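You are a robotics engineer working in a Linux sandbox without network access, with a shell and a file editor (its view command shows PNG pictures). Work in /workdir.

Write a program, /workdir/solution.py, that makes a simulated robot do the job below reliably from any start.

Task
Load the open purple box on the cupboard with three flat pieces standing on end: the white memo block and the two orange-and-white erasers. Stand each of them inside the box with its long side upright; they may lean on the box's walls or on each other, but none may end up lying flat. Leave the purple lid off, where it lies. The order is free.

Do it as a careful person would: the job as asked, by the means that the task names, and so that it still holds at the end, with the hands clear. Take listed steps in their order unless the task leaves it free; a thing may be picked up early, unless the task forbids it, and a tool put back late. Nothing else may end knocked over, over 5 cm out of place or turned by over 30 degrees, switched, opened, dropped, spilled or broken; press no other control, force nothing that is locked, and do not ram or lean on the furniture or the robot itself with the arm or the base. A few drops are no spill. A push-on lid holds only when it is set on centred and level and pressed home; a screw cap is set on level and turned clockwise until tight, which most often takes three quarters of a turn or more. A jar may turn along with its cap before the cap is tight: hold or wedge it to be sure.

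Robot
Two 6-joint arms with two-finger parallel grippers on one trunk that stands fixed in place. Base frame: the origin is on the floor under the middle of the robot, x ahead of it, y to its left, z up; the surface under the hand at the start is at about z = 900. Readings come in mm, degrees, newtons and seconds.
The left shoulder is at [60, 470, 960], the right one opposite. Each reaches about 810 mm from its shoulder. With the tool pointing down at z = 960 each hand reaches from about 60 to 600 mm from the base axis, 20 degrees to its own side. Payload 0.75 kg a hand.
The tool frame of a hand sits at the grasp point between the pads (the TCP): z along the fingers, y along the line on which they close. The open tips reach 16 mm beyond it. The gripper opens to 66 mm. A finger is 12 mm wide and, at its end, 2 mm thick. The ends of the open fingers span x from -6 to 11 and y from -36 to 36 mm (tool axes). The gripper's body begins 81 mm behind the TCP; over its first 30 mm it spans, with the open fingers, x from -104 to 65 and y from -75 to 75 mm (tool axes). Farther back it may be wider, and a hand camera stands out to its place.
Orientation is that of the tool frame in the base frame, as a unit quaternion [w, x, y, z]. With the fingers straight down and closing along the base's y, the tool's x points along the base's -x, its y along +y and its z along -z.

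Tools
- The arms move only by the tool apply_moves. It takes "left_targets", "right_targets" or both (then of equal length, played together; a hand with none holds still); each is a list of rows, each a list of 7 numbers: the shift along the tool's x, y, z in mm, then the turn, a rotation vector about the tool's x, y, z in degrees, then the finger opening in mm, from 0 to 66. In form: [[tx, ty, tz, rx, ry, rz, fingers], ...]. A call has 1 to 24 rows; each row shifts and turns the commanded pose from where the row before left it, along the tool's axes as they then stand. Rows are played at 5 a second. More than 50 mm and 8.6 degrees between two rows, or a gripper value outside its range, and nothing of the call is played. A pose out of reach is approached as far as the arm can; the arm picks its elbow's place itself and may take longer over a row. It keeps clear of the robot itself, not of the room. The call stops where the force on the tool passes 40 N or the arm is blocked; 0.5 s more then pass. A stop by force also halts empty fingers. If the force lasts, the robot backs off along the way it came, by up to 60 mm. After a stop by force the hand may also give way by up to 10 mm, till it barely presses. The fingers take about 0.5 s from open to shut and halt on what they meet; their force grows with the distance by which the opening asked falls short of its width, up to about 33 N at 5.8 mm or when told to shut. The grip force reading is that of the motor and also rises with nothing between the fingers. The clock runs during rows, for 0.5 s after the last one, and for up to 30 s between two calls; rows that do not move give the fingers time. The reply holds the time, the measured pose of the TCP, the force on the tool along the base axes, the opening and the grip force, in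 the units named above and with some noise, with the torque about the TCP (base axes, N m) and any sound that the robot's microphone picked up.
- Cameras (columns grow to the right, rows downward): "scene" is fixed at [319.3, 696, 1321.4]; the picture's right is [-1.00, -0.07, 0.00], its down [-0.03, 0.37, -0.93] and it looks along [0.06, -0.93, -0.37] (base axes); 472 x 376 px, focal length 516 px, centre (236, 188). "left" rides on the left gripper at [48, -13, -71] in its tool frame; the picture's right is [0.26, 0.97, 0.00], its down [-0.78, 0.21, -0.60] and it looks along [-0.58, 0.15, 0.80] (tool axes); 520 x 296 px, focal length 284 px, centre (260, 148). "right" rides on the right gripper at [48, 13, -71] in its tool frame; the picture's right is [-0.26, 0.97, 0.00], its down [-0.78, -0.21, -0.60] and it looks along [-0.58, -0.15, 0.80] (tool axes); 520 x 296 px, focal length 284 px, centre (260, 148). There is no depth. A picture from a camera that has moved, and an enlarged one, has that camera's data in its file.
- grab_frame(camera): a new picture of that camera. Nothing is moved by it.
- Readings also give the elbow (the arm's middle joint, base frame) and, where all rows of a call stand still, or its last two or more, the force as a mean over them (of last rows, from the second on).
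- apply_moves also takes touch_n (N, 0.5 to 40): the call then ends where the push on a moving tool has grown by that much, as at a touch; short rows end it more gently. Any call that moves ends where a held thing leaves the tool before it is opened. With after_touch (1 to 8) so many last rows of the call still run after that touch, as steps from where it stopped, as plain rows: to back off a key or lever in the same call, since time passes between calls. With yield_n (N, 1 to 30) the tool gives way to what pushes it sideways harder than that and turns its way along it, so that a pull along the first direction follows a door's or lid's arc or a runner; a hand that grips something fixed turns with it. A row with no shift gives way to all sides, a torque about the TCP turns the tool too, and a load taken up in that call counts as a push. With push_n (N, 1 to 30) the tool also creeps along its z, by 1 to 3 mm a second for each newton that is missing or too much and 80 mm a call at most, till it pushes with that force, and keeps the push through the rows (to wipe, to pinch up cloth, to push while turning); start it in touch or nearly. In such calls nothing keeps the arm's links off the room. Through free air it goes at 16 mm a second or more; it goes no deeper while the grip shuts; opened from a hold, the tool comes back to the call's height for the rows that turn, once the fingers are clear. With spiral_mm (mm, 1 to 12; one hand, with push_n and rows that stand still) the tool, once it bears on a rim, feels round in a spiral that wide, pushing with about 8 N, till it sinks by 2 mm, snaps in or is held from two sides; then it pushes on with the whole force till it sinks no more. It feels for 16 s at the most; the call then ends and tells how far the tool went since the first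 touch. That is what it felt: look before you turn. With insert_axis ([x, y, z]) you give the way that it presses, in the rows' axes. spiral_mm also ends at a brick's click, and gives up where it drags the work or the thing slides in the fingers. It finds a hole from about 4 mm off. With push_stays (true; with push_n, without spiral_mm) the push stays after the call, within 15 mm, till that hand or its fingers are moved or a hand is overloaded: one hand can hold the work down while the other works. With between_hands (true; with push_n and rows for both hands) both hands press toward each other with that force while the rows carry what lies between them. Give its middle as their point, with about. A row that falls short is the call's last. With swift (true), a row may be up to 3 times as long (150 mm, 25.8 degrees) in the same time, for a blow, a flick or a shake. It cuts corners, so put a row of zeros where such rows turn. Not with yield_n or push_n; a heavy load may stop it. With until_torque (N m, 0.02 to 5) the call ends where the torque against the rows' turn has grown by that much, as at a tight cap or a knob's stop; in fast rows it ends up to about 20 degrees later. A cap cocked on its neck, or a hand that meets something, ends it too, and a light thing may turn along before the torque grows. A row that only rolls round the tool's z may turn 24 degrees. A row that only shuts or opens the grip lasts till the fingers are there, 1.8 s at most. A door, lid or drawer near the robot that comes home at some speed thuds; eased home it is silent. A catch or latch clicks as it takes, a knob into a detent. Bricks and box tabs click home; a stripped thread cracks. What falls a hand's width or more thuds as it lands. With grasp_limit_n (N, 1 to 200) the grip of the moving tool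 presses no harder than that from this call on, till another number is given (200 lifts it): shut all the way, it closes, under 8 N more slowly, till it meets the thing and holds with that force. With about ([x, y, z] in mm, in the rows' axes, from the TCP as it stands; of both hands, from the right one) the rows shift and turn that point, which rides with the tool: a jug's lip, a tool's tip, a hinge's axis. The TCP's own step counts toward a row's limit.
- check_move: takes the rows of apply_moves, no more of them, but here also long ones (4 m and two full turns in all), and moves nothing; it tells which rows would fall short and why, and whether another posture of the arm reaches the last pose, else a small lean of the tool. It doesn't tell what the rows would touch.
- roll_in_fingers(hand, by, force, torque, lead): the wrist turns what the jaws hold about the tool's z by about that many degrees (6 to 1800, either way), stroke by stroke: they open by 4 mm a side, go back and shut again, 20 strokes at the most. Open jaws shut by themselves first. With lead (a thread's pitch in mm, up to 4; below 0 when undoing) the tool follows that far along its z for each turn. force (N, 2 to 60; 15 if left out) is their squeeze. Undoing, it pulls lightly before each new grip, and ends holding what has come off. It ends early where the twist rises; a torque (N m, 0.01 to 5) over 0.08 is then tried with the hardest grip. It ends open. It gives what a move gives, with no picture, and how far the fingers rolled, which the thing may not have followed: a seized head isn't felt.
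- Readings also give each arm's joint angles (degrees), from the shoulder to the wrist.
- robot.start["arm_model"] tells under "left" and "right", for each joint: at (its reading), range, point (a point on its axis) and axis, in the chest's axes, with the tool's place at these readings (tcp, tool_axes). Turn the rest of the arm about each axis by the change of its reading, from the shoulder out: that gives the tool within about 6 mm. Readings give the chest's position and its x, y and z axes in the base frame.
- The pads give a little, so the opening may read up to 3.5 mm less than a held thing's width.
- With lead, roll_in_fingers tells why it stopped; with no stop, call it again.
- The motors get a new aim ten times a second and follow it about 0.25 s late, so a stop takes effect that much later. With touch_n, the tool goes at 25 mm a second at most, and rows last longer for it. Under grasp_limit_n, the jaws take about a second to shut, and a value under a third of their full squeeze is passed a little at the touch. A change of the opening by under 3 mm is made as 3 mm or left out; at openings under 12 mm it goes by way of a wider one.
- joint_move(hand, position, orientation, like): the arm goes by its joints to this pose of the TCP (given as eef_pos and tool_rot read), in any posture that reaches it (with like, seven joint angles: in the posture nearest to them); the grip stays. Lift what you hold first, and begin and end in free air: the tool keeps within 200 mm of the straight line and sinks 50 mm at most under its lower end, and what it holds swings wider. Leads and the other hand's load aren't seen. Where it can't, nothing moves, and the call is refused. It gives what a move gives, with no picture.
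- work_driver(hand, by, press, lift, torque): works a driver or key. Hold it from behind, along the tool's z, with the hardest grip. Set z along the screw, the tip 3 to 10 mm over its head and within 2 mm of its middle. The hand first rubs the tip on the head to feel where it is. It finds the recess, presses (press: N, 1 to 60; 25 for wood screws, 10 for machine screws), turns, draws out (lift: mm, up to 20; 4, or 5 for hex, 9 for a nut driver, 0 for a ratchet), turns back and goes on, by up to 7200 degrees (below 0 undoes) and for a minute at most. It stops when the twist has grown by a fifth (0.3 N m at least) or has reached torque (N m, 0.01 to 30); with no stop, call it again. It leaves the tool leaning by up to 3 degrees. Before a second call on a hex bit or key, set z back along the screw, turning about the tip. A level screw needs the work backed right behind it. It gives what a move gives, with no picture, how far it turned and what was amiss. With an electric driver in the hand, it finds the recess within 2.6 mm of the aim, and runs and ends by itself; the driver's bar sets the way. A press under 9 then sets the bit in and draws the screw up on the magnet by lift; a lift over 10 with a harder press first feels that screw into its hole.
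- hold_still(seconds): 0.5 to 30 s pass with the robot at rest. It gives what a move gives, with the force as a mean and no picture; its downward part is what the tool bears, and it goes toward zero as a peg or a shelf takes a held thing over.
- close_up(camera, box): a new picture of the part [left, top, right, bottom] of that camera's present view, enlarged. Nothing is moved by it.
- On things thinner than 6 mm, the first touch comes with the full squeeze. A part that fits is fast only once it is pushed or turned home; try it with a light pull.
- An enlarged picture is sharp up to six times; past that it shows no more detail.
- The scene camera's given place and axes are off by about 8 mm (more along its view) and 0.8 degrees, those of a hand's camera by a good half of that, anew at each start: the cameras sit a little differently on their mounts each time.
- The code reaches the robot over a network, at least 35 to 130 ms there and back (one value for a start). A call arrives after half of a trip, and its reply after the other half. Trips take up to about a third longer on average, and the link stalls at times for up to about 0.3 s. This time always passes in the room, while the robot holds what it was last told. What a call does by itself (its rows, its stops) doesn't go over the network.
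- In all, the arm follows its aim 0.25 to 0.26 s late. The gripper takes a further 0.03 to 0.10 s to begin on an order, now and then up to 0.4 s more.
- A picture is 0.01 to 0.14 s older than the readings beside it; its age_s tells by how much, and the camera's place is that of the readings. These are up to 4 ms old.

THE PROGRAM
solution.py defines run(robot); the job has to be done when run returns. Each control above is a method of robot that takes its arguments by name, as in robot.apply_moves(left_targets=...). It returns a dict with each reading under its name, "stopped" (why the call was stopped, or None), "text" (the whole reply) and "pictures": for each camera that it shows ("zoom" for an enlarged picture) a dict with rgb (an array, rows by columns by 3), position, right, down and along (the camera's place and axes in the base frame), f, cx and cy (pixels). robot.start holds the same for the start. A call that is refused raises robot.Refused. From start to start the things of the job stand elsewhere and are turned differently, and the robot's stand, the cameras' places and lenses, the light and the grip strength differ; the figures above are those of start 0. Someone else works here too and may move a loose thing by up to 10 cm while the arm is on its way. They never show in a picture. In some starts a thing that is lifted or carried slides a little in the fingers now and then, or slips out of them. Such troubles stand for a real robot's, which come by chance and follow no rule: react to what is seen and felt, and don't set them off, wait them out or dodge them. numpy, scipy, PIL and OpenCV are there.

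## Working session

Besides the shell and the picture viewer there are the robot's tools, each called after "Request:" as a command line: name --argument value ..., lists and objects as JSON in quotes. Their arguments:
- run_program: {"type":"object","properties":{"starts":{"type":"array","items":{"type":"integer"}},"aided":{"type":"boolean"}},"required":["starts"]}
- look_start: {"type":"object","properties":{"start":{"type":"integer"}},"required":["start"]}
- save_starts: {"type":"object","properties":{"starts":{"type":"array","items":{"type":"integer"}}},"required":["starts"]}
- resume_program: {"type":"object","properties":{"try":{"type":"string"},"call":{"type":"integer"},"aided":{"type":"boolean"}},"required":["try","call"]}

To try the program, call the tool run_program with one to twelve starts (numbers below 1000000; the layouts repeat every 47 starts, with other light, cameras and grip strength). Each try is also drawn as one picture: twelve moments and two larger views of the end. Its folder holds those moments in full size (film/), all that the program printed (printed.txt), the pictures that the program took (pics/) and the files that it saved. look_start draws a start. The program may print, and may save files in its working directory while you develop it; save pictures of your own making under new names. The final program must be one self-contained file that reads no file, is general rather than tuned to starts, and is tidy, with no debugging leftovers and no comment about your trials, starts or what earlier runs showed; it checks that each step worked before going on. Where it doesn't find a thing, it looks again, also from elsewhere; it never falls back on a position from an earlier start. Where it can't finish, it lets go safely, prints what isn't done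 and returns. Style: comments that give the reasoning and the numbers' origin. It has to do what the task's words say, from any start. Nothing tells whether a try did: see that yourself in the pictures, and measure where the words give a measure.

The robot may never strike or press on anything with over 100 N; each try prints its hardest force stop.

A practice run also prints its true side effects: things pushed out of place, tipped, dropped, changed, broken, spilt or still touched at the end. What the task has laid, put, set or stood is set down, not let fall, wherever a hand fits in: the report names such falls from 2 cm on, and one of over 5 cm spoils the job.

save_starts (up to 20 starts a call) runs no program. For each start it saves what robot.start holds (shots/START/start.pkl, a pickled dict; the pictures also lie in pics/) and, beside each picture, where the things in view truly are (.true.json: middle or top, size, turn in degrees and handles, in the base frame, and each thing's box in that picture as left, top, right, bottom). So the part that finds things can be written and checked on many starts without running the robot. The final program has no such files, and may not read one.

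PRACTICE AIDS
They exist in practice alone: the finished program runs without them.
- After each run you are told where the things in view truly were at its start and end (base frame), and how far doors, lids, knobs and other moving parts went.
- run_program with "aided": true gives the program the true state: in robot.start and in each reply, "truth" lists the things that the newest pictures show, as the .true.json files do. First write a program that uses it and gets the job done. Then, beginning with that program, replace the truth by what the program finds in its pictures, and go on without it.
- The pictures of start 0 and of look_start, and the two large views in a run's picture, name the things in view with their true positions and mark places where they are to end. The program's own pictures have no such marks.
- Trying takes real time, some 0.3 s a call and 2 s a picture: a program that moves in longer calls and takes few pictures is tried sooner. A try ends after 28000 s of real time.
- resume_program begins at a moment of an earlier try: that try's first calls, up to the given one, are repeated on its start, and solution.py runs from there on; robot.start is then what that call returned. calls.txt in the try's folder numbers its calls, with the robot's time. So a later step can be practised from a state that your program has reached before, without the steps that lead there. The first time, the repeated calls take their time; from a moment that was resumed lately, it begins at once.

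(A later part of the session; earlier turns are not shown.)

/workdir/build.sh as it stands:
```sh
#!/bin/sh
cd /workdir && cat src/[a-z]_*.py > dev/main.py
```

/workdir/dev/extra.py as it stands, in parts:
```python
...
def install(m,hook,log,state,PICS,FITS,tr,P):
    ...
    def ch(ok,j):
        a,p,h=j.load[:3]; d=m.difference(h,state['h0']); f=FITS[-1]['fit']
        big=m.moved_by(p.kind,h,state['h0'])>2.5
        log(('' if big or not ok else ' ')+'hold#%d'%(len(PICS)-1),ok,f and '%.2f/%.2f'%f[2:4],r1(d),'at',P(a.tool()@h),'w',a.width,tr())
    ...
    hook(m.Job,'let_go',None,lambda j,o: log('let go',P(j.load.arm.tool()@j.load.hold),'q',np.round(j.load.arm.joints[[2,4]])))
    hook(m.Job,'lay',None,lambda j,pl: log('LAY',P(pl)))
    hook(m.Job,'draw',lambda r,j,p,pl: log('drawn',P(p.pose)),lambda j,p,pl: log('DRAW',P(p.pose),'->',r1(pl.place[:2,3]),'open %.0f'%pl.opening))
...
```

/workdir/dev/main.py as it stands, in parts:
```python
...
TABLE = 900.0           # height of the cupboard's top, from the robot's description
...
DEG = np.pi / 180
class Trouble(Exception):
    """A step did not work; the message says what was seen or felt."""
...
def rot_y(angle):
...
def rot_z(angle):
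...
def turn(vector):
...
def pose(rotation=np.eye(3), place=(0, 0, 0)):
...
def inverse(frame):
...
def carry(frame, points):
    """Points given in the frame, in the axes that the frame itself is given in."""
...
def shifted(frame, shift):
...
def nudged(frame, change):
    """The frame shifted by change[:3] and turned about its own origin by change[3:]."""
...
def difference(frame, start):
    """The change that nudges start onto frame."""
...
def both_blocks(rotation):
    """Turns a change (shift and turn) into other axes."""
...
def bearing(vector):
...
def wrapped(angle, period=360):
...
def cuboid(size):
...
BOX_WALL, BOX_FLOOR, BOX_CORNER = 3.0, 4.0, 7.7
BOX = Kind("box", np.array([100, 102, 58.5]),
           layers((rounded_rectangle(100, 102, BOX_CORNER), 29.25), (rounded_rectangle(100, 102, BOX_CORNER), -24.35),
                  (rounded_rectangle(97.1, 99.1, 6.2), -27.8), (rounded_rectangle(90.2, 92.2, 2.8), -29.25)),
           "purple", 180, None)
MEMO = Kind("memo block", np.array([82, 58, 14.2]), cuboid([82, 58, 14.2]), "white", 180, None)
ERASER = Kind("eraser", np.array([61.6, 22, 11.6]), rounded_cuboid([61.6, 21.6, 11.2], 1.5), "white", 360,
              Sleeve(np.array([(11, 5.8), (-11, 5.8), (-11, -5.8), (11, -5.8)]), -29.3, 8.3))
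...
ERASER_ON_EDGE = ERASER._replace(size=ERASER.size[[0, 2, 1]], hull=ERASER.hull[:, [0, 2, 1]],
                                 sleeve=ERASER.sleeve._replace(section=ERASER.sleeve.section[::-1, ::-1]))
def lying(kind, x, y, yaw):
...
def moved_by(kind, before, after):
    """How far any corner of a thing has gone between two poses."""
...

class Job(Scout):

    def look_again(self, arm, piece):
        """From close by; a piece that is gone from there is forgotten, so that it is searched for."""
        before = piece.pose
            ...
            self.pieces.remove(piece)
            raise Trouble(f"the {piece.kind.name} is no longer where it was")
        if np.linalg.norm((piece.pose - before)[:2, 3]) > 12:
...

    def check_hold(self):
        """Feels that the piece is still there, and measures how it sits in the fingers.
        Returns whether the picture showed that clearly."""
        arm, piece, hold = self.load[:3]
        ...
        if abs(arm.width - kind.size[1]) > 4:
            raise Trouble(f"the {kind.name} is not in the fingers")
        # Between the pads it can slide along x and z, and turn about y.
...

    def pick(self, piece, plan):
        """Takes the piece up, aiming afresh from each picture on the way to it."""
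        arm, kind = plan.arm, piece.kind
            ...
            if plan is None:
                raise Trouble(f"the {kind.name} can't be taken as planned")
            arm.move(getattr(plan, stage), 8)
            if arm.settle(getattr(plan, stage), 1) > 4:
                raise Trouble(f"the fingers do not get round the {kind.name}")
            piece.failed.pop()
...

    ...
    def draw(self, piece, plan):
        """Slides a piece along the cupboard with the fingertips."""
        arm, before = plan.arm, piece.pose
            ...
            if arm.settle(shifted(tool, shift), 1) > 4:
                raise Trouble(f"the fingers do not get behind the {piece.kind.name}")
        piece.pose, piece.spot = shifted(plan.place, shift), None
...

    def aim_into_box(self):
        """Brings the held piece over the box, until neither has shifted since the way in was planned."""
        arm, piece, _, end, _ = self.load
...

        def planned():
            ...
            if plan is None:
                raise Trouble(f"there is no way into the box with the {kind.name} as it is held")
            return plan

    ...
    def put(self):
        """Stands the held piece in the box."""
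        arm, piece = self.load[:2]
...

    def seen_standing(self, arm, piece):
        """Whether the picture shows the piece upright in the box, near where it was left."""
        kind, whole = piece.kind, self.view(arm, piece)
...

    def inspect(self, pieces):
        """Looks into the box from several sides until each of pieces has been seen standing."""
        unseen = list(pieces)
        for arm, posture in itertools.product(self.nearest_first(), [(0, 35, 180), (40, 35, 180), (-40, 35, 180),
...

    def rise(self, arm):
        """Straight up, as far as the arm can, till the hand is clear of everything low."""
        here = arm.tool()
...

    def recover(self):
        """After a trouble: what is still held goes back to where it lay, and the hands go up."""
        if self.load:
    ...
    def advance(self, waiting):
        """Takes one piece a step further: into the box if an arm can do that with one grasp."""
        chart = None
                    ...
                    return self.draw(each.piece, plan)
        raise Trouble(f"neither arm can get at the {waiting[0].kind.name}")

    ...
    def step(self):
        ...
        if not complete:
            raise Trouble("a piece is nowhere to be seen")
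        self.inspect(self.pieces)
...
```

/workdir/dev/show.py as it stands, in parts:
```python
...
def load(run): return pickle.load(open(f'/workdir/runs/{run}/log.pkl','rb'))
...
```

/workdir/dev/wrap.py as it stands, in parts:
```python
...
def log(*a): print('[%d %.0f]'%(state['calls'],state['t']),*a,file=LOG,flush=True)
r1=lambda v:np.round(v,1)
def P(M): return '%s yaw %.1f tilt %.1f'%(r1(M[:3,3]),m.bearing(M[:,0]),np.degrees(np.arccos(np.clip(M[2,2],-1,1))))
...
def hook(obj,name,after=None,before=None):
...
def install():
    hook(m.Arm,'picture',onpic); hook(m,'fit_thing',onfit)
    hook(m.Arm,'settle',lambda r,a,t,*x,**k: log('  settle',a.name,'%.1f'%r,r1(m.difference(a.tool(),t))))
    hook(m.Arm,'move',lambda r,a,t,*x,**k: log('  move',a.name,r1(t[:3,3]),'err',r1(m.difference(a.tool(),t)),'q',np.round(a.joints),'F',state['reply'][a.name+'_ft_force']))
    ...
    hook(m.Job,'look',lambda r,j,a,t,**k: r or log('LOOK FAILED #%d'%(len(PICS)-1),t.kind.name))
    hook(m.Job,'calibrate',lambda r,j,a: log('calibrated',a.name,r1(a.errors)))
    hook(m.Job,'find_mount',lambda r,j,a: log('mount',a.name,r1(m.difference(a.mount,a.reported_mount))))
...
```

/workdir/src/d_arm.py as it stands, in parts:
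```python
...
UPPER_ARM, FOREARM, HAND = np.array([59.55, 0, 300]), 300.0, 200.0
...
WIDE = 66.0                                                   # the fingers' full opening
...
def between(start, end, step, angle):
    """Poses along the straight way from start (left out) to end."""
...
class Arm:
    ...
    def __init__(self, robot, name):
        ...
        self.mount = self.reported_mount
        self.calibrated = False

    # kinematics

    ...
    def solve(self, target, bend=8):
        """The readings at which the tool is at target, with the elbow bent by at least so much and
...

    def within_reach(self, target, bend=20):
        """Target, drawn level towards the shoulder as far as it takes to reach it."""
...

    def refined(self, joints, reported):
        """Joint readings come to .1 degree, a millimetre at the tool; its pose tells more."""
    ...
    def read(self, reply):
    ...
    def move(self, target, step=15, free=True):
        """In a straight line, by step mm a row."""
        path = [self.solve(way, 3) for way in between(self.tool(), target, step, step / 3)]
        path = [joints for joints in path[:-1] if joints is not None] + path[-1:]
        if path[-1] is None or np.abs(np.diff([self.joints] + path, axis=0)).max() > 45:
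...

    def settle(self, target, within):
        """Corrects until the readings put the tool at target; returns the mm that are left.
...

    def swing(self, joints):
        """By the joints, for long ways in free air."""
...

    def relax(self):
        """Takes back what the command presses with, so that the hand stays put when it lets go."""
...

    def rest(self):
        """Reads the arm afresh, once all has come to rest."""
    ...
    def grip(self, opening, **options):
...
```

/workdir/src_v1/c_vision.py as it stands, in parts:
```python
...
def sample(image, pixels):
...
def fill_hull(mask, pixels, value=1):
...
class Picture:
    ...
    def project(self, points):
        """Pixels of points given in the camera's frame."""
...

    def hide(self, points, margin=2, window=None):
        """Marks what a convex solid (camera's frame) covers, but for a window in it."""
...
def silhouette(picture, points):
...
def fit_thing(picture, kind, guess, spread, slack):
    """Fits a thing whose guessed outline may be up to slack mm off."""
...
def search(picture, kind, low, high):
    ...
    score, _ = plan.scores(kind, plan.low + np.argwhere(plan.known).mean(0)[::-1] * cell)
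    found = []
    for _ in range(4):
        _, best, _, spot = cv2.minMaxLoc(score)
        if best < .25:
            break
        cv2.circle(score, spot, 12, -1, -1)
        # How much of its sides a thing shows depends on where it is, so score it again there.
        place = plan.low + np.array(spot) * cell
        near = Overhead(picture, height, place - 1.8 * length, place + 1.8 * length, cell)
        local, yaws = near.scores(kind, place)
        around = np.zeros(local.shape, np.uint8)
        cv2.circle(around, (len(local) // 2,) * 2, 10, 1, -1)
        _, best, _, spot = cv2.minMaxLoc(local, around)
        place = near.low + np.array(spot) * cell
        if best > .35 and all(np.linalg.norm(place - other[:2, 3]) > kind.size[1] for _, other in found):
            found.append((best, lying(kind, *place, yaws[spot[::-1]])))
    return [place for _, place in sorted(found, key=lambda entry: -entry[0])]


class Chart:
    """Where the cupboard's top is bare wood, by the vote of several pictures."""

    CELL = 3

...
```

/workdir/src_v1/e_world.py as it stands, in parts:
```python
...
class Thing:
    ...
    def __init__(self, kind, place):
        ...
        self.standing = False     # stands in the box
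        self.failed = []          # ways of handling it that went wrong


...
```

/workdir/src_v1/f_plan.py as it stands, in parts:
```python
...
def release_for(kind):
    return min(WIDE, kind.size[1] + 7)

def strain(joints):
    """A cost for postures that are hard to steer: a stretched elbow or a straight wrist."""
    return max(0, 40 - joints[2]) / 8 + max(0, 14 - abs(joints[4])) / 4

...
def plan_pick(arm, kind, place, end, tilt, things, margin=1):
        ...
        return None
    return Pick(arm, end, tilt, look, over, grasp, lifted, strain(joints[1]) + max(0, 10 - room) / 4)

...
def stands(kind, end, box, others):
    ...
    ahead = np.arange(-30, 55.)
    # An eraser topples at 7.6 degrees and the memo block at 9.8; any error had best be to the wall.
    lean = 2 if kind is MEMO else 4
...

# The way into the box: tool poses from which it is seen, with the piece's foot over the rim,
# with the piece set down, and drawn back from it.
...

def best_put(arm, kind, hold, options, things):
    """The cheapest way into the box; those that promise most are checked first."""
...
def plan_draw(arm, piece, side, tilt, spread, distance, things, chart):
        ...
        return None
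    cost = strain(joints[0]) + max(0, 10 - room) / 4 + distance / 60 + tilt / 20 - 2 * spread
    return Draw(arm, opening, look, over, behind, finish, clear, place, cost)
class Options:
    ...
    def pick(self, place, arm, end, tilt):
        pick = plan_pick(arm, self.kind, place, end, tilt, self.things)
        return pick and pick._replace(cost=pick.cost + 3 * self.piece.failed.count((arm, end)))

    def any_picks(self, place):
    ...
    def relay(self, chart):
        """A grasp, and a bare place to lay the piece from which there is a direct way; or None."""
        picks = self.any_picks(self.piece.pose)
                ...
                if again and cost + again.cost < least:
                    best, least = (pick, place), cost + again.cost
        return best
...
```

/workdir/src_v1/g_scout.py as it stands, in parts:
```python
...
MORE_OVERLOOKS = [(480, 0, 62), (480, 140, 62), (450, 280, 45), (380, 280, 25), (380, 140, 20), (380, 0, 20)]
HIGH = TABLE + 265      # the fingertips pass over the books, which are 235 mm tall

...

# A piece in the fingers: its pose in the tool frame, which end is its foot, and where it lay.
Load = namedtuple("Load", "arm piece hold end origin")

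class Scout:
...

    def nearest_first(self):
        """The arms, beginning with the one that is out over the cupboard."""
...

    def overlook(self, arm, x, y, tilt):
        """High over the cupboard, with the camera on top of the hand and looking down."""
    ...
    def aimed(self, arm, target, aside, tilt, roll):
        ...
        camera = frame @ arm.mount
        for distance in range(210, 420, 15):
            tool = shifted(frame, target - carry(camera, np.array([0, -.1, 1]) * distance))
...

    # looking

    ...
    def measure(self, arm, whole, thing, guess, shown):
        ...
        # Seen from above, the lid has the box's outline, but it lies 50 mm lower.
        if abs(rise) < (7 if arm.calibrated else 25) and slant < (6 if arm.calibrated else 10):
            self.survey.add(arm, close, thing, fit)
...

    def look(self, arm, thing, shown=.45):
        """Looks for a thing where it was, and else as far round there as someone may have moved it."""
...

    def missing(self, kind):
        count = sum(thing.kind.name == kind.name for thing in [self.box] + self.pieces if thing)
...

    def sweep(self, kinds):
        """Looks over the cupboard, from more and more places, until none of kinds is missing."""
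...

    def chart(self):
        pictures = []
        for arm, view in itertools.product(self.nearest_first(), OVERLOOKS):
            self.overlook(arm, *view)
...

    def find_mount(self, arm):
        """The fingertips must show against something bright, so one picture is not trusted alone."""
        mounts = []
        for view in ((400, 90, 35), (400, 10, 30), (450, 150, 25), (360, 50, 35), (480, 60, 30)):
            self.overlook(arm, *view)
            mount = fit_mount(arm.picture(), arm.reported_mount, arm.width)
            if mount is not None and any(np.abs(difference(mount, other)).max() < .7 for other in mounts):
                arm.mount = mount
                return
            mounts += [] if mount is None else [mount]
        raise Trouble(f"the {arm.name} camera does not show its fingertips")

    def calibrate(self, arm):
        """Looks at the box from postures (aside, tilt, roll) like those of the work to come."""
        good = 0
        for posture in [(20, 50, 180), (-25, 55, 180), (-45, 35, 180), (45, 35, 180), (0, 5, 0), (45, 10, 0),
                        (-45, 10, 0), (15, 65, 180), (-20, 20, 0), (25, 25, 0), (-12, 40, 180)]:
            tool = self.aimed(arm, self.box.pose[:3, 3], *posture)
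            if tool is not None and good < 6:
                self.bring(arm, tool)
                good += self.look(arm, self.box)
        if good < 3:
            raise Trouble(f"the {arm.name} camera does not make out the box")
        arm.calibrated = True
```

```bash
cd /workdir; python3 - <<'E'
import re
def sub(path,old,new,cnt=1):
    s=open(path).read(); assert s.count(old)>=1,(path,old); assert cnt==0 or s.count(old)==cnt,(path,old,s.count(old)); open(path,'w').write(s.replace(old,new))
def cut(path,start,end,new):
    s=open(path).read(); a=s.index(start); b=s.index(end,a) if end else len(s); open(path,'w').write(s[:a]+new+s[b:])
D='src/d_arm.py'
cut(D,"    def relax(self)","    def rest(self)","")
cut(D,"    def settle(self","    def swing(self",'''    def settle(self, target, level, height):
        """Corrects until the readings put the tool within so many mm of target, level and in
        height; returns whether that came to less than three times as much."""
        for tries in itertools.count():
            left = np.linalg.norm((self.tool() - target)[:3, 3] / (level, level, height))
            if left < 1 + tries / 4 or tries == 5:
                return left < 3
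            # The joints slide true only when all of them move, so each try takes a short run-up.
            self.move(shifted(target, 3 * self.inward(target) + (0, 0, 5)), 4)
            self.move(target, 4)

''')
cut(D,"    def within_reach(self","    def refined(self",'''    def inward(self, tool):
        """The level direction from the wrist to the shoulder."""
        return -rot_z(bearing(tool[:3, 3] - HAND * tool[:3, 2] - self.shoulder))[:, 0]

    def within_reach(self, target, bend=20):
        """Target, drawn towards the shoulder as far as it takes to reach it; or None."""
        poses = (shifted(target, self.inward(target) * distance) for distance in range(0, 200, 3))
        return next((near for near in poses if self.solve(near, bend) is not None), None)

    def doubt(self, tool):
        """A cost for going where something has gone wrong before."""
        return 3 * sum(np.linalg.norm(difference(tool, other)) < 20 for other in self.failed)

''')
sub(D,"        self.calibrated = False\n","        self.calibrated = False\n        self.failed = []          # poses at which the handling went wrong\n")
sub(D,'''        path = [self.solve(way, 3) for way in between(self.tool(), target, step, step / 3)]
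''','''        path = [None] if target is None else [self.solve(way, 3) for way in between(self.tool(), target, step, step / 3)]
''')
sub('src/e_world.py',"        self.failed = []          # ways of handling it that went wrong\n","")
F='src/f_plan.py'
sub(F,"lifted, strain(joints[1]) + max(0, 10 - room) / 4)","lifted, strain(joints[1]) + arm.doubt(grasp) + max(0, 10 - room) / 4)")
sub(F,'''        pick = plan_pick(arm, self.kind, place, end, tilt, self.things)
        return pick and pick._replace(cost=pick.cost + 3 * self.piece.failed.count((arm, end)))
''','''        return plan_pick(arm, self.kind, place, end, tilt, self.things)
''')
sub(F,"cost = strain(joints[0]) + max(0, 10 - room) / 4 + distance","cost = strain(joints[0]) + arm.doubt(behind) + max(0, 10 - room) / 4 + distance")
sub(F,"return min(WIDE, kind.size[1] + 7)","return min(WIDE, kind.size[1] + 8)")
sub(F,"return max(0, 40 - joints[2]) / 8 +","return max(0, 45 - joints[2]) / 8 +")
cut(F,"    # An eraser topples at 7.6","# The way into the box",'''    found = []
    # An eraser topples at 7.6 degrees and the memo block at 9.8; any error had best be to the wall.
    for skew, lean in itertools.product(range(0, 360, 5), (0, 2 if kind is MEMO else 3.5)):
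        heading = wrapped(bearing(box.pose[:, 0]) + skew)
        if abs(heading) > 95:
            continue
        place, axes = upright(kind, end, heading, lean), rot_z(heading)
        points = carry(place, edge_points(cuboid(kind.size), 8))
        for aside in ((-12, -6, 0, 6, 12) if kind is MEMO else (-22, -18, -9, 0, 9, 18, 22)):
            shifts = floor + axes[:, 1] * aside + axes[:, 0] * ahead[:, None]
            moved = (points + shifts[:, None]).reshape(-1, 3)
            room = np.min([distance_to(moved, thing) for thing in [box] + others], 0).reshape(len(ahead), -1).min(1)
            inside = np.abs(carry(inverse(box.pose), shifts)[:, :2]).max(1) < BOX.size[0] / 2
            free = inside & (room > 4)
            # Square to a wall is best; an eraser keeps to one side to leave room for the other.
            cost = abs(wrapped(skew, 90)) / 25 + abs(abs(aside) - (0 if kind is MEMO else 18)) / 6 + (lean == 0)
            for last in np.flatnonzero(free[:-1] & ~free[1:]):
                for at in [last] if lean else itertools.takewhile(lambda at: free[at], range(last, -1, -6)):
                    found.append(Stand(shifted(place, shifts[at]), heading, cost - ahead[at] / 15))
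    return found


''')
cut(F,"# The way into the box","def best_put(",'''# The way into the box: tool poses short of it, with the piece's foot over the rim, with the piece
# set down, and risen off it.
Put = namedtuple("Put", "arm stand ready entry down off cost")


def plan_put(arm, kind, hold, stand, things, margin=1):
    down, bend = stand.place @ inverse(hold), 5 + 7 * margin
    joints = arm.solve(down, bend)
    if joints is None:
        return None
    forward = rot_z(stand.heading)[:, 0]
    rise = np.array([0, 0, BOX.size[2] - BOX_FLOOR + 13])
    # The fingers leave upwards: should one brush the piece, it does not pull it over.
    off = arm.within_reach(shifted(down, (0, 0, 22)), bend)
    ready = arm.within_reach(shifted(down, rise + (0, 0, 20) - 75 * forward))
    # Coming down at a slant keeps the piece off the far wall and asks less reach of the arm.
    for setback in (12, 24, 36, 48) if off is not None and ready is not None else ():
        entry = shifted(down, rise - setback * forward)
        way = way_through(ready, entry, down)
        if any(arm.solve(tool, bend) is None for tool in way):
            continue
        room = clearance(way_through(down, off, entry), release_for(kind), things)
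        if min(room, clearance(way, kind.size[1], things, (kind, hold))) < 1 + 1.5 * margin:
            return None
        return Put(arm, stand, ready, entry, down, off, stand.cost + strain(joints) + arm.doubt(down) + max(0, 9 - room) / 2)
    return None


''')
C='src/c_vision.py'
sub(C,'''    def hide(self, points''','''    def shows(self, points):
        """The share of a convex solid's outline (camera's frame) that is in view and not hidden."""
        pixels = self.project(silhouette(self, points)[0])
        return (self.inside(pixels, 4) & (sample(self.hidden, pixels[None])[0] < .5)).mean()

    def lacks(self, colour, points):
        """Whether much of what is in view of a convex solid (camera's frame) is not of its colour."""
        mask = np.zeros(self.hidden.shape, np.uint8)
        fill_hull(mask, self.project(points))
        shown = self.colour[colour][mask > self.hidden]
        return len(shown) > 1000 and shown.mean() < .7

    def hide(self, points''')
G='src/g_scout.py'
sub(G,"HIGH = TABLE + 265 ","PIECES = [MEMO, ERASER, ERASER_ON_EDGE]\nHIGH = TABLE + 265 ")
cut(G,"    def nearest_first(self)","    def overlook(self",'''    def working(self):
        """The calibrated arms, beginning with the one that is out over the cupboard."""
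        return sorted((arm for arm in self.arms if arm.calibrated), key=lambda arm: arm.tool()[1, 3] * arm.side)

''')
cut(G,"        for distance in range(210, 420, 15):","    # looking",'''        beyond = max(thing.pose[1, 3] for thing in self.things()) + 200       # where the books may be
        for distance in range(210, 520, 15):
            tool = shifted(frame, target - carry(camera, np.array([0, -.1, 1]) * distance))
            body = carry(tool, BODY)
            if (tool[2, 3] > TABLE + 125 and arm.solve(tool, 20) is not None and clearance([tool], WIDE, self.things()) > 20
                    and (body[body[:, 1] > beyond, 2] > HIGH).all()):
                return tool
        return None

''')
sub(G,"        if abs(rise) < (7 if arm.calibrated else 25) and slant < (6 if arm.calibrated else 10):",
"        if abs(rise) < (7 if arm.calibrated else 25) and slant < (6 if arm.calibrated else 10) and (kind is BOX or not self.in_box(place)):")
cut(G,"    def look(self","    def missing(self",'''    def in_box(self, place):
        return np.abs((inverse(self.box.pose) @ place)[:2, 3]).max() < BOX.size[0] / 2

    def look(self, arm, thing, shown=.45):
        """Looks for a thing where it was, and else as far round there as someone may have moved it."""
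        whole, place = self.view(arm, thing), thing.pose[:2, 3]
        if arm.calibrated and self.measure(arm, whole, thing, thing.pose, shown):
            return True
        guesses = search(whole, thing.kind, place - 130, place + 130)
        if not arm.calibrated and thing is not self.box:
            # Such an arm sees all things out of place, and could take one eraser for the other.
            guesses = [guess for guess in guesses if np.linalg.norm(guess[:2, 3] - place) < 35]
        return any(not self.known(thing.kind, guess, but=thing) and self.measure(arm, whole, thing, guess, max(shown, .45))
                   for guess in guesses)

    def find_box(self, arm):
        """Looks from high up for the box, which someone may have moved."""
        for view in OVERLOOKS + MORE_OVERLOOKS:
            self.overlook(arm, *view)
            if self.look(arm, self.box):
                return
        raise Trouble("the box is no longer to be seen")

    def known(self, kind, place, but=None):
        """Whether another thing of this name is known to be there."""
        return any(thing.kind.name == kind.name and np.linalg.norm((thing.pose - place)[:2, 3]) < 20
                   for thing in self.things(but))

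''')
cut(G,"    def sweep(self","    def chart(self",'''    def sweep(self, arms, kinds, rounds=(OVERLOOKS, MORE_OVERLOOKS)):
        """Looks over the cupboard, from more and more places, until none of kinds is missing."""
        for views, arm in itertools.product(rounds, arms):
            for view in views:
                if any(map(self.missing, kinds)):
                    self.overlook(arm, *view)
                    self.discover(arm, kinds)
        return not any(map(self.missing, kinds))

''')
sub(G,"itertools.product(self.nearest_first(), OVERLOOKS)","itertools.product(self.working(), OVERLOOKS)")
cut(G,"    def find_mount(self",None,'''    def find_mount(self, arm):
        """The fingertips must show against something bright, so one picture is not trusted alone.
        If no two agree, the mount stays as the robot reports it."""
        mounts = []
        for view in ((400, 90, 35), (400, 10, 30), (450, 150, 25), (360, 50, 35), (480, 60, 30)):
            self.overlook(arm, *view)
            mount = fit_mount(arm.picture(), arm.reported_mount, arm.width)
            if mount is not None and any(np.abs(difference(mount, other)).max() < .7 for other in mounts):
                arm.mount = mount
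                return
            mounts += [] if mount is None else [mount]

    def calibrate(self, arm):
        """Looks from postures (aside, tilt, roll) like those of the work to come: at the box, which
        is large and like nothing else, or at a piece if the arm gets much nearer to that."""
        good = 0
        for posture in [(20, 50, 180), (-25, 55, 180), (-45, 35, 180), (45, 35, 180), (0, 5, 0), (45, 10, 0),
                        (-45, 10, 0), (15, 65, 180), (-20, 20, 0), (25, 25, 0), (-12, 40, 180), (0, 60, 180)]:
            views = [(self.aimed(arm, thing.pose[:3, 3], *posture), thing) for thing in self.things()]
            views = [(np.linalg.norm((tool - thing.pose)[:3, 3]) - (thing is self.box) * (120 if good else 400), tool, thing)
                     for tool, thing in views if tool is not None]
            if views and good < 7:
                _, tool, thing = min(views, key=lambda view: view[0])
                self.bring(arm, tool)
                good += self.look(arm, thing)
        arm.calibrated = good >= 3

    def get_bearings(self):
        """Finds the box and calibrates the arms, first the one that is nearer to it."""
        for arm in self.arms:
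            # Straight up first: the hand may start among tall things.
            here = arm.tool()
            arm.move(arm.within_reach(shifted(here, (min(0, 290 - here[0, 3]), 0, max(0, HIGH - here[2, 3])))), 30)
        for arm in self.arms:
            self.find_mount(arm)
        if not self.sweep(self.arms[::-1], [BOX]):
            raise Trouble("the box is nowhere to be seen")
        for arm in sorted(self.arms, key=lambda arm: np.linalg.norm(self.box.pose[:3, 3] - arm.shoulder)):
            self.calibrate(arm)
            self.sweep([arm] * arm.calibrated, PIECES, [OVERLOOKS])
        if not self.working():
            raise Trouble("the cameras do not make out the box")
''')
sub(G,'''# A piece in the fingers: its pose in the tool frame, which end is its foot, and where it lay.
Load = namedtuple("Load", "arm piece hold end origin")''','''# A piece in the fingers: its pose in the tool frame, and the Pick by which it was taken.
Load = namedtuple("Load", "arm piece hold pick")''')
sub(F,'''        """A grasp, and a bare place to lay the piece from which there is a direct way; or None."""''','''        """Picks to take the piece up and to lay it where there is a direct way from; or None."""''')
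sub(F,"best, least = (pick, place), cost + again.cost","best, least = (pick, lay), cost + again.cost")
E
cat > src/h_job.py <<'E'
# ----------------------------------------------------------------------------------- handling

GRIP = 28       # N; firm, since the pieces are pinched far from their middle
PINCH = np.array([4, 0, 12])      # the middle of the pinched patch, in the tool frame


def stood_up(place, floor):
    """A piece that is let go nearly upright tips onto its foot."""
    up = place[:3, 0] * np.sign(place[2, 0])
    rotation = turn(np.cross(up, (0, 0, 1)) / DEG) @ place[:3, :3]
    return pose(rotation, place[:3, 3] + floor)


class Job(Scout):

    def look_again(self, arm, piece):
        """From close by; a piece that is gone from there is forgotten, so that it is searched for."""
        before = piece.pose
        if not self.look(arm, piece, shown=.3):
            self.pieces.remove(piece)
            raise Trouble(f"the {piece.kind.name} is no longer where it was")
        if np.linalg.norm((piece.pose - before)[:2, 3]) > 15:
            raise Trouble(f"the {piece.kind.name} is not quite where it was")

    def is_held(self):
        return abs(self.load.arm.width - self.load.piece.kind.size[1]) < 4

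    def check_hold(self):
        """Feels that the piece is still there, and measures how it sits in the fingers.
        Returns whether the picture showed that clearly."""
        arm, piece, hold, _ = self.load
        kind = piece.kind
        if not self.is_held():
            raise Trouble(f"the {kind.name} is not in the fingers")
        # Between the pads it can slide along x and z, and turn about y.
        axes = both_blocks(arm.mount[:3, :3].T)
        spread = axes @ np.diag([4, 1, 4, 1, 6, 1]) ** 2 @ axes.T
        whole = self.view(arm, piece)
        close = self.enlarged(arm, piece, whole, inverse(arm.mount) @ hold)
        # A large slide is the less likely reading of a picture, so it has to fit all the better.
        for angle, slack, match in [(0, 4, .75), (0, 10, .85), (12, 6, .85), (-12, 6, .85), (25, 6, .9), (-25, 6, .9)]:
            guess = inverse(arm.mount) @ pose(rot_y(angle), PINCH - rot_y(angle) @ PINCH) @ hold
            rough = fit_thing(whole, kind, guess, spread, slack)
            fit = rough and fit_thing(close, kind, rough.seen, spread, 2)
            if convincing(fit, match, .4) and np.abs(difference(fit.seen, guess)).max() < 3 * slack:
                self.load = self.load._replace(hold=arm.mount @ fit.seen)
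                return True
        return False

    def pick(self, piece, plan):
        """Takes the piece up, aiming afresh from each picture on the way to it."""
        arm, kind = plan.arm, piece.kind

        def aimed_afresh():
            fresh = plan_pick(arm, kind, piece.pose, plan.end, plan.tilt, self.things(piece), margin=0)
            if fresh is None:
                raise Trouble(f"the {kind.name} can't be taken as planned")
            return fresh

        arm.failed.append(plan.grasp)
        self.bring(arm, plan.look)
        arm.grip(open_for(kind))
        self.look_again(arm, piece)
        plan = aimed_afresh()
        arm.move(plan.over, 8)
        arm.settle(plan.over, 3, 6)
        self.look_again(arm, piece)
        plan = aimed_afresh()
        arm.move(plan.grasp, 6, free=False)
        for _ in range(2):
            if not arm.settle(plan.grasp, 2, 1.5):
                raise Trouble(f"the fingers do not get round the {kind.name}")
            self.look_again(arm, piece)
            plan = aimed_afresh()
            if np.linalg.norm((arm.tool() - plan.grasp)[:3, 3]) < 3:
                break
        arm.grip(0, grasp_limit_n=GRIP)
        self.load, piece.spot = Load(arm, piece, inverse(arm.tool()) @ piece.pose, plan), None
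        self.check_hold()
        arm.failed.pop()
        arm.move(plan.over, 8)
        arm.move(plan.lifted, 20)
        self.check_hold()

    def lower(self, start, down):
        """From start until the piece rests, which should be at down.  Returns False, with the hand
        back at start, if it is stopped well short of that."""
        arm, way = self.load.arm, difference(start, down)
        # In stages, so that the hand presses but little on anything that is in its way.
        for height in np.linspace(way[2], 10, int(way[2] / 25) + 2)[1:]:
            halt = nudged(down, way * height / way[2])
            arm.move(halt, 6, free=False)
            if height > 10 and arm.tool()[2, 3] > halt[2, 3] + 10:
                break
        else:
            arm.settle(halt, 2, 8)
            for depth in (2, 5, 8):
                before = arm.tool()[2, 3]
                arm.move(shifted(down, (0, 0, -depth)), 3, free=False)
                gap = arm.tool()[2, 3] - down[2, 3]
                if gap < 1 or abs(before - arm.tool()[2, 3]) < 1:
                    break
            # A piece that has slid in the fingers touches early.  The arm yields by 1 mm a newton,
            # and would spring down by as much when it lets go.
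            if gap < 16:
                if gap + depth > 6:
                    arm.move(shifted(down, (0, 0, gap - 3)), 3, free=False)
                return True
        arm.move(start, 8)
        return False

    def let_go(self, opening):
        arm, piece, hold, _ = self.load
        piece.pose, self.load = arm.tool() @ hold, None
        arm.grip(opening)

    def lay(self, plan):
        """Lays the held piece flat on the cupboard, going the way of a Pick backwards."""
        arm, piece = self.load[:2]
        self.travel(arm, plan.lifted)
        self.check_hold()
        sag = max(0, TABLE - carry(plan.grasp @ self.load.hold, piece.kind.hull)[:, 2].min())
        over, down = (arm.within_reach(shifted(tool, (0, 0, sag)), 4) for tool in (plan.over, plan.grasp))
        arm.move(over)
        if not self.lower(over, down):
            raise Trouble(f"something is under the {piece.kind.name}")
        self.let_go(open_for(piece.kind))
        arm.move(over, 8)
        self.rise(arm)
        self.look_after(arm, piece, plan.look)

    def look_after(self, arm, piece, tool):
        """Sees where a piece has got to; if it is not there, it is forgotten and searched for."""
        arm.grip(WIDE)
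        self.travel(arm, arm.within_reach(tool))
        piece.pose = lying(piece.kind, *piece.pose[:2, 3], bearing(piece.pose[:, 0]))
        if not self.look(arm, piece):
            self.pieces.remove(piece)

    def draw(self, piece, plan):
        """Slides a piece along the cupboard with the fingertips."""
        arm, before = plan.arm, piece.pose
        arm.failed.append(plan.behind)        # there again, it would mean that the piece has not moved
        self.bring(arm, plan.look)
        arm.grip(plan.opening)
        self.look_again(arm, piece)
        shift = (piece.pose - before)[:3, 3]
        for tool, height in ((plan.over, 4), (plan.behind, 1.5)):
            arm.move(shifted(tool, shift), 8, free=False)
            if not arm.settle(shifted(tool, shift), 2, height):
                raise Trouble(f"the fingers do not get behind the {piece.kind.name}")
        piece.pose, piece.spot = shifted(plan.place, shift), None
        for tool in between(plan.behind, plan.finish, 20, 90):
            arm.move(shifted(tool, shift), 5)
        arm.move(shifted(arm.tool(), (plan.clear - plan.finish)[:3, 3]), 8)
        self.look_after(arm, piece, shifted(plan.look, (plan.place - before)[:3, 3]))

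    def vantage(self, arm, ready):
        """A pose near ready from which the camera sees the box past the fingers and their load."""
        picture, axes = self.view(arm), rot_z(bearing(ready[:, 2]))

        def worth(tool):
            shown = picture.shows(carry(inverse(tool @ arm.mount) @ self.box.pose, BOX.hull))
            return min(shown, .7) - np.linalg.norm((tool - ready)[:3, 3]) / 400

        tools = (arm.within_reach(shifted(ready, axes @ shift)) for shift in itertools.product((0, -30, -60), (0, -50, 50), (0, 40)))
        return max((tool for tool in tools if tool is not None), key=worth)

    def aim_into_box(self):
        """Brings the held piece over the box, until neither has shifted since the way in was planned."""
        arm, piece, _, pick = self.load
        kind = piece.kind

        def updated(plan, before):
            """The plan for the same place in the box as it is now seen, or None if that won't do."""
            shift = (self.box.pose - before)[:3, 3]
            if np.linalg.norm(shift) > 10 or abs(wrapped(bearing(self.box.pose[:, 0]) - bearing(before[:, 0]), 90)) > 4:
                return None
            stand = plan.stand._replace(place=shifted(plan.stand.place, shift))
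            return plan_put(arm, kind, self.load.hold, stand, self.things(), margin=0)

        for _ in range(5):
            plan = best_put(arm, kind, self.load.hold, stands(kind, pick.end, self.box, self.standing()), self.things())
            if plan is None:
                break
            self.travel(arm, self.vantage(arm, plan.ready))
            before, measured = self.box.pose, self.check_hold()
            if not self.look(arm, self.box, shown=.3):
                self.find_box(arm)
            plan = updated(plan, before)
            if plan is None:
                continue
            self.travel(arm, plan.ready)
            arm.move(plan.entry)
            before, measured = self.box.pose, self.check_hold() or measured
            # Here the hand may hide the box's outline; its colour still tells whether it is there.
            if not self.look(arm, self.box, shown=.25):
                picture = self.view(arm, self.box)
                measured &= not picture.lacks("purple", carry(inverse(picture.camera) @ before, BOX.hull))
            fresh = updated(plan, before)
            if fresh and measured:
                return fresh
            arm.failed.append(plan.down)
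            arm.move(plan.ready)
        raise Trouble(f"there is no way into the box with the {kind.name} as it is held")

    def put(self):
        """Stands the held piece in the box."""
        arm, piece = self.load[:2]
        for _ in range(3):
            plan = self.aim_into_box()
            arm.failed.append(plan.down)
            arm.move(plan.entry, 8)
            arm.settle(plan.entry, 3, 6)
            if self.lower(plan.entry, plan.down):
                break
            arm.move(plan.ready)
        else:
            raise Trouble(f"the {piece.kind.name} does not go down into the box")
        arm.failed.pop()
        self.let_go(release_for(piece.kind))
        piece.pose, piece.standing = self.on_foot(piece), True
        early = (0, 0, max(0, arm.tool()[2, 3] - plan.down[2, 3]))
        arm.move(arm.within_reach(shifted(plan.off, early), 4), 4)
        arm.move(plan.entry, 10)
        arm.move(plan.ready, 20)
        arm.grip(WIDE)
        self.look(arm, self.box, shown=.25)
        if not self.seen_standing(arm, piece):
            self.inspect([piece])

    def on_foot(self, piece):
        """Where a piece that is let go nearly upright comes to stand on the box's floor."""
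        up = piece.pose[:3, 0] * np.sign(piece.pose[2, 0])
        foot = piece.pose[:3, 3] - up * piece.kind.size[0] / 2
        height = self.box.pose[2, 3] - BOX.size[2] / 2 + BOX_FLOOR + piece.kind.size[0] / 2
        return pose(turn(np.cross(up, (0, 0, 1)) / DEG) @ piece.pose[:3, :3], (*foot[:2], height))

    def seen_standing(self, arm, piece):
        """Whether the picture shows the piece upright in the box, near where it was left."""
        kind, whole = piece.kind, self.view(arm, piece)
        guess = inverse(whole.camera) @ piece.pose
        if whole.shows(carry(guess, kind.hull)) < .25:
            return False
        close = self.view(arm, piece, whole, whole.project(carry(guess, cuboid(kind.size + 16))))
        for lean, slack in ((1.5, 5), (1.5, 10), (8, 7)):       # it may also have tipped against something
            spread = level_spread(whole, 5, 2, lean, 8)
            rough = fit_thing(whole, kind, guess, spread, slack)
            fit = rough and fit_thing(close, kind, rough.seen, spread, 2)
            if convincing(fit, .6, .25):
                place = close.camera @ fit.seen
                if abs(place[2, 0]) > np.cos(25 * DEG) and np.linalg.norm((place - piece.pose)[:3, 3]) < 15:
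                    piece.pose = place if fit.shown > .5 else piece.pose
                    return True
        return False

    def inspect(self, pieces):
        """Looks into the box from several sides until each of pieces has been seen standing.
        One that isn't is looked for elsewhere; returns those that are nowhere to be seen."""
        unseen = list(pieces)
        for arm, posture in itertools.product(self.working(), [(0, 35, 180), (45, 35, 180), (-45, 35, 180), (0, 50, 180),
                                                               (25, 20, 180), (-25, 20, 180)]):
            tool = self.aimed(arm, self.box.pose[:3, 3], *posture)
            if tool is not None and unseen:
                self.bring(arm, tool)
                if self.look(arm, self.box, shown=.25):
                    unseen = [piece for piece in unseen if not self.seen_standing(arm, piece)]
        if unseen:
            self.pieces = [piece for piece in self.pieces if piece not in unseen]
            self.sweep(self.working(), PIECES, [OVERLOOKS])
            # What is not found lying anywhere is most likely hidden behind another piece.
            for piece in list(unseen):
                if self.missing(piece.kind):
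                    self.pieces.append(piece)
                else:
                    unseen.remove(piece)
        return unseen

    def rise(self, arm):
        """Straight up, as far as the arm can, till the hand is clear of everything low."""
        here = arm.tool()
        high = arm.within_reach(shifted(here, (0, 0, TABLE + 160 - here[2, 3])), 12)
        if high is not None and here[2, 3] < TABLE + 150:
            arm.move(high, 15)

    def recover(self):
        """After a trouble: what is still held goes back to where it lay, and the hands go up."""
        if self.load:
            arm, piece = self.load[:2]
            arm.rest()
            if self.is_held():
                self.rise(arm)
                self.lay(self.load.pick)
            else:
                self.pieces.remove(piece)
                self.load = None
                if arm.tool()[2, 3] < TABLE + 40:       # it may be pinched askew
                    arm.grip(max(open_for(piece.kind), min(WIDE, arm.width + 8)))
        for arm in self.arms:
            self.rise(arm)
            if arm.opening < WIDE:
                arm.grip(WIDE)

    def advance(self, waiting):
        """Takes one piece a step further: into the box if an arm can do that with one grasp."""
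        chart = None
        # The erasers go first, to the far side, where the memo block before them fences them in.
        for group in ([piece for piece in waiting if piece.kind is not MEMO], [piece for piece in waiting if piece.kind is MEMO]):
            options = [Options(self.working(), piece, self.box, self.things(piece)) for piece in group]
            direct = [(each.direct(each.piece.pose), each.piece) for each in options]
            direct = [entry for entry in direct if entry[0]]
            if direct:
                plan, piece = min(direct, key=lambda entry: entry[0].cost)
                self.pick(piece, plan)
                return self.put()
            for each in options:
                chart = chart or self.chart()
                chart.clear_under(each.piece)
                relay = each.relay(chart)
                if relay:
                    self.pick(each.piece, relay[0])
                    return self.lay(relay[1])
                plan = each.draw(chart)
                if plan:
                    return self.draw(each.piece, plan)
        self.pieces = self.standing()       # perhaps they are not quite as they were seen
        raise Trouble(f"neither arm can get at the {waiting[0].kind.name}")

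    def step(self):
        """Does the next thing that is needed.  At the end returns what there is to report."""
        if not self.working():
            self.get_bearings()
        complete = self.sweep(self.working(), PIECES)
        waiting = [piece for piece in self.pieces if not piece.standing]
        if waiting:
            return self.advance(waiting)
        if not complete:
            raise Trouble("a piece is nowhere to be seen")
        unseen = self.inspect(self.pieces)
        if len(self.standing()) < 3:
            return None
        return "All three pieces were stood in the box." + "".join(
            f" The last look did not show one {piece.kind.name}." for piece in unseen)

    def do(self):
        report, troubles, upset = None, [], False
        for _ in range(40):
            try:
                if upset:
                    self.recover()
                    upset = False
                # Give up once the same thing has gone wrong four times, or too much has.
                if report or len(troubles) > 10 or any(troubles.count(each) > 3 for each in troubles):
                    for arm in self.arms:
                        self.park(arm)
                    break
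                report = self.step()
            except Trouble as trouble:
                print(f"Trouble: {trouble}.")
                troubles.append(str(trouble))
                upset = True
        left = [MEMO.name, ERASER.name, ERASER.name]
        for piece in self.standing():
            left.remove(piece.kind.name)
        print(report or f"Not done: not standing in the box: {', '.join(left)}.")


def run(robot):
    Job(robot).do()
E
python3 - <<'E'
s=open('/workdir/src/h_job.py').read()
a=s.index("def stood_up"); b=s.index("class Job")
open('/workdir/src/h_job.py','w').write(s[:a]+s[b:])
s=open('/workdir/dev/wrap.py').read()
s=s.replace("""log('  settle',a.name,'%.1f'%r,r1(m.difference(a.tool(),t))))""","""log('  settle' if r else 'SETTLE FAILED',a.name,r1(m.difference(a.tool(),t))))""")
s=s.replace("log('calibrated',a.name,r1(a.errors))","log('calibrated' if a.calibrated else 'NOT CALIBRATED',a.name,r1(a.errors))")
open('/workdir/dev/wrap.py','w').write(s)
s=open('/workdir/dev/extra.py').read()
s=s.replace("big=m.moved_by(p.kind,h,state['h0'])>2.5","big=np.abs(m.carry(h,p.kind.hull)-m.carry(state['h0'],p.kind.hull)).max()>2.5")
s=s.replace("log('LAY',P(pl))","log('LAY',r1(pl.grasp[:3,3]))")
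s+='''
    hook(m.Job,'lower',lambda r,j,s,d: log('lowered' if r else 'BLOCKED',r1(m.difference(j.load.arm.tool(),d))))
    hook(m.Job,'inspect',lambda r,j,p: log('inspected, unseen',[x.kind.name for x in r]))
    hook(m.Job,'find_box',None,lambda j,a: log('FIND BOX'))
    hook(m.Picture,'lacks',lambda r,p,c,x: log('lacks#%d'%(len(PICS)-1),r))
'''
open('/workdir/dev/extra.py','w').write(s)
E
./build.sh; cp dev/wrapper.py solution.py; cd dev; cat t5.py | head -70; python3 -c "import main"
```

```text
"offline planner: shown layouts (no args) or random ones (seed range)"
from dbg import *
import os,json,time,sys
class R: pass
START=pickle.load(open('../shots/0/start.pkl','rb'))
def chart(x0,y0):
    c=m.Chart.__new__(m.Chart); xs,ys=np.meshgrid(*(np.arange(a,b,3) for a,b in m.AREA.T))
    b=(xs>x0-295)&(xs<x0+135)&(ys>y0-65)&~((abs(xs-x0)<54)&(abs(ys-y0)<55))&~((abs(xs-580)<110)&(abs(ys-y0-570)<82))
    c.bare=b.astype(np.uint8); return c
def layout(s):
    T=json.load(open(f'../shots/{s}/pics/000_scene.true.json'))['things']; out=[]; x0,y0=580,None
    for t in T:
        if t['name']=='slotted lid': x0,y0=t['centre'][:2]
        if t['name']=='notebook' and y0 is None: y0=t['centre'][1]-570
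        k,O=truth(t)
        if k: out.append(m.Thing(k,m.lying(k,*O[:2,3],m.bearing(O[:,0]))))
    return out,x0,y0
SH=sorted(int(x) for x in os.listdir('../shots'))
def rand(seed):
    g=np.random.default_rng(seed); T,x0,y0=layout(SH[seed%len(SH)]); c=chart(x0,y0)
    while 1:
        N=[m.Thing(t.kind,m.lying(t.kind,*(t.pose[:2,3]+g.uniform(-1,1,2)*(25 if t.kind is m.BOX else 50)),g.uniform(0,360))) for t in T]
        if all(c.is_bare(m.carry(t.pose,m.cuboid(t.kind.size+10))) for t in N) and all(m.distance_to(m.carry(a.pose,m.edge_points(m.cuboid(a.kind.size),4)),b).min()>15 and np.linalg.norm((a.pose-b.pose)[:2,3])>(60 if m.BOX.name in(a.kind.name,b.kind.name) else 30) for a in N for b in N if a is not b): return N,x0,y0
def sim(name,T,x0,y0):
    r=R(); r.start=START; j=m.Job(r); out=[name]; t0=time.time()
    j.box=[t for t in T if t.kind is m.BOX][0]; j.pieces=[t for t in T if t.kind is not m.BOX]
    init=' '.join('%s%s%.0f'%(t.kind.name[0],t.pose[:2,3].round(),m.bearing(t.pose[:,0])) for t in T)
    j.chart=lambda: chart(x0,y0)
    def pick(p,pl): j.load=m.Load(pl.arm,p,m.inverse(pl.grasp)@p.pose,pl.end,p.pose); out.append('| %s %s a%d c%.1f'%(p.kind.name[:3],pl.arm.name[0],pl.tilt,pl.cost))
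    def put():
        a,p,h,e,_=j.load; u=m.best_put(a,p.kind,h,m.stands(p.kind,e,j.box,j.standing()),j.things())
        if u is None: raise m.Trouble('no put')
        p.pose=u.stand.place; p.standing=True; j.load=None; out.append('h%.0f q%.0f/%.0f'%(u.stand.heading,*a.solve(u.down)[[2,4]]))
    def lay(pl): j.load.piece.pose=pl; j.load=None; out.append('LAY%s%.0f'%(pl[:2,3].round(),m.bearing(pl[:,0])))
    def draw(p,pl): out.append('| DRAW %s %s%s c%.1f'%(p.kind.name[:3],pl.arm.name[0],(pl.place-p.pose)[:2,3].round(),pl.cost)); p.pose=pl.place
    j.pick,j.put,j.lay,j.draw=pick,put,lay,draw
    try:
        for i in range(9):
            w=[p for p in j.pieces if not p.standing]
            if not w: break
            j.advance(w)
        else: raise m.Trouble('loop')
    except m.Trouble as e: out.append('FAIL %s %s'%(e,init))
    print(*out,'%.0fs'%(time.time()-t0),flush=True)
if __name__=='__main__':
    if sys.argv[1]=='s':
        for s in (map(int,sys.argv[2:]) if sys.argv[2:] else SH): sim(str(s),*layout(s))
    else:
        for s in map(int,sys.argv[2:]): sim('r%d'%s,*rand(s))
```

```bash
cd /workdir; python3 - <<'E'
s=open('src/g_scout.py').read()
s=s.replace('''        for arm in self.arms:
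            self.find_mount(arm)
''','''        for arm in self.arms:
            self.park(arm)
        for arm in self.arms:
            self.find_mount(arm)
''')
open('src/g_scout.py','w').write(s)
s=open('dev/t5.py').read()
s=s.replace("m.inverse(pl.grasp)@p.pose,pl.end,p.pose)","m.inverse(pl.grasp)@p.pose,pl)")
s=s.replace("a,p,h,e,_=j.load;","a,p,h,e=j.load; e=e.end;")
s=s.replace("p.pose=u.stand.place; p.standing=True","p.pose=u.stand.place; ln=np.degrees(np.arccos(abs(p.pose[2,0]))); p.pose=j.on_foot(p); p.standing=True")
s=s.replace("out.append('h%.0f q%.0f/%.0f'%(u.stand.heading,*a.solve(u.down)[[2,4]]))","out.append('h%.0f l%.0f q%.0f/%.0f'%(u.stand.heading,ln,*a.solve(u.down)[[2,4]]))")
s=s.replace("def lay(pl): j.load","def lay(pl): pl=pl.grasp@j.load.hold; j.load")
s=s.replace("    j.chart=lambda","    for a in j.arms: a.calibrated=True\n    j.chart=lambda")
open('dev/t5.py','w').write(s)
E
./build.sh; cd dev; export OMP_NUM_THREADS=1; (python3 t5.py s 0 1 3 4 6 7 8 9 10 > /tmp/a.txt &  python3 t5.py s 11 12 13 15 16 17 18 19 > /tmp/b.txt; wait); cat /tmp/a.txt /tmp/b.txt
```

```text
0 | era r a40 c1.1 h77 l4 q75/49 | era l a25 c0.0 LAY[430. -70.]140 | era r a35 c1.0 h-8 l4 q76/51 | mem l a25 c2.7 h-48 l2 q34/26 39s
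1 | era r a30 c1.2 h39 l4 q50/25 | era r a35 c1.6 h29 l4 q53/31 | mem l a35 c4.7 h-51 l2 q32/41 16s
3 | era r a35 c1.3 h69 l4 q47/44 | era l a35 c3.1 h-26 l0 q43/37 | DRAW mem l[-12.  38.] c2.9 | mem l a35 c0.1 h-31 l2 q51/34 23s
4 | era l a35 c3.3 h-29 l0 q41/33 | era l a35 c3.7 h-54 l0 q44/34 | mem l a35 c1.5 h-44 l2 q51/32 20s
6 | era l a35 c0.7 h-81 l4 q72/45 | era l a40 c0.9 h4 l4 q64/58 | DRAW mem l[-36.  18.] c-0.2 | mem l a35 c-1.0 h-81 l2 q74/47 28s
7 | era l a35 c0.7 h-63 l4 q69/33 | era l a35 c1.3 h17 l4 q47/70 | mem l a35 c-0.7 h-68 l2 q70/38 27s
8 | era l a35 c0.7 h-37 l4 q51/32 | era l a35 c1.7 h-52 l4 q58/35 | mem l a35 c0.7 h-37 l2 q70/23 20s
9 | era l a35 c0.7 h-3 l4 q63/46 | era r a20 c0.0 LAY[ 460. -130.]120 | era l a40 c0.9 h-88 l4 q55/63 | mem l a35 c-1.0 h-3 l2 q70/45 39s
10 | era r a35 c0.7 h19 l4 q51/45 | era r a35 c1.6 h9 l4 q53/53 | mem l a35 c0.7 h14 l2 q50/74 23s
11 | era r a35 c0.7 h73 l4 q51/48 | era l a35 c2.4 h-37 l0 q44/32 | mem l a30 c1.2 h-17 l2 q51/43 22s
12 | era l a35 c0.7 h-7 l4 q56/39 | era l a35 c1.6 h-17 l4 q67/29 | mem l a35 c0.7 h-12 l2 q74/30 22s
13 | era r a35 c0.7 h48 l4 q60/28 | era l a35 c1.2 h-42 l4 q43/35 | mem l a40 c3.4 h-37 l2 q60/35 19s
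15 | era l a35 c0.7 h-17 l4 q45/42 | era l a35 c1.7 h-2 l4 q45/54 | mem l a35 c0.7 h-17 l2 q62/38 22s
16 | era r a35 c0.7 h13 l4 q45/39 | era r a35 c1.6 h23 l4 q58/29 | mem r a35 c0.8 h13 l2 q66/31 16s
17 | era r a30 c2.1 h53 l4 q42/33 | era l a35 c4.9 h-47 l0 q35/35 | mem l a30 c2.3 h-17 l2 q44/41 23s
18 | era r a35 c4.6 h36 l0 q31/36 | era l a20 c0.0 LAY[490.  50.]-100 | era r a35 c4.8 h36 l4 q38/38 | mem l a20 c0.0 LAY[400.  80.]20 | mem r a35 c2.7 h26 l2 q48/34 29s
19 | era l a35 c0.7 h-91 l4 q70/57 | era l a40 c0.9 h-6 l4 q81/44 | DRAW mem l[-57.  57.] c1.3 | mem l a30 c-0.7 h-91 l2 q78/58 28s
```

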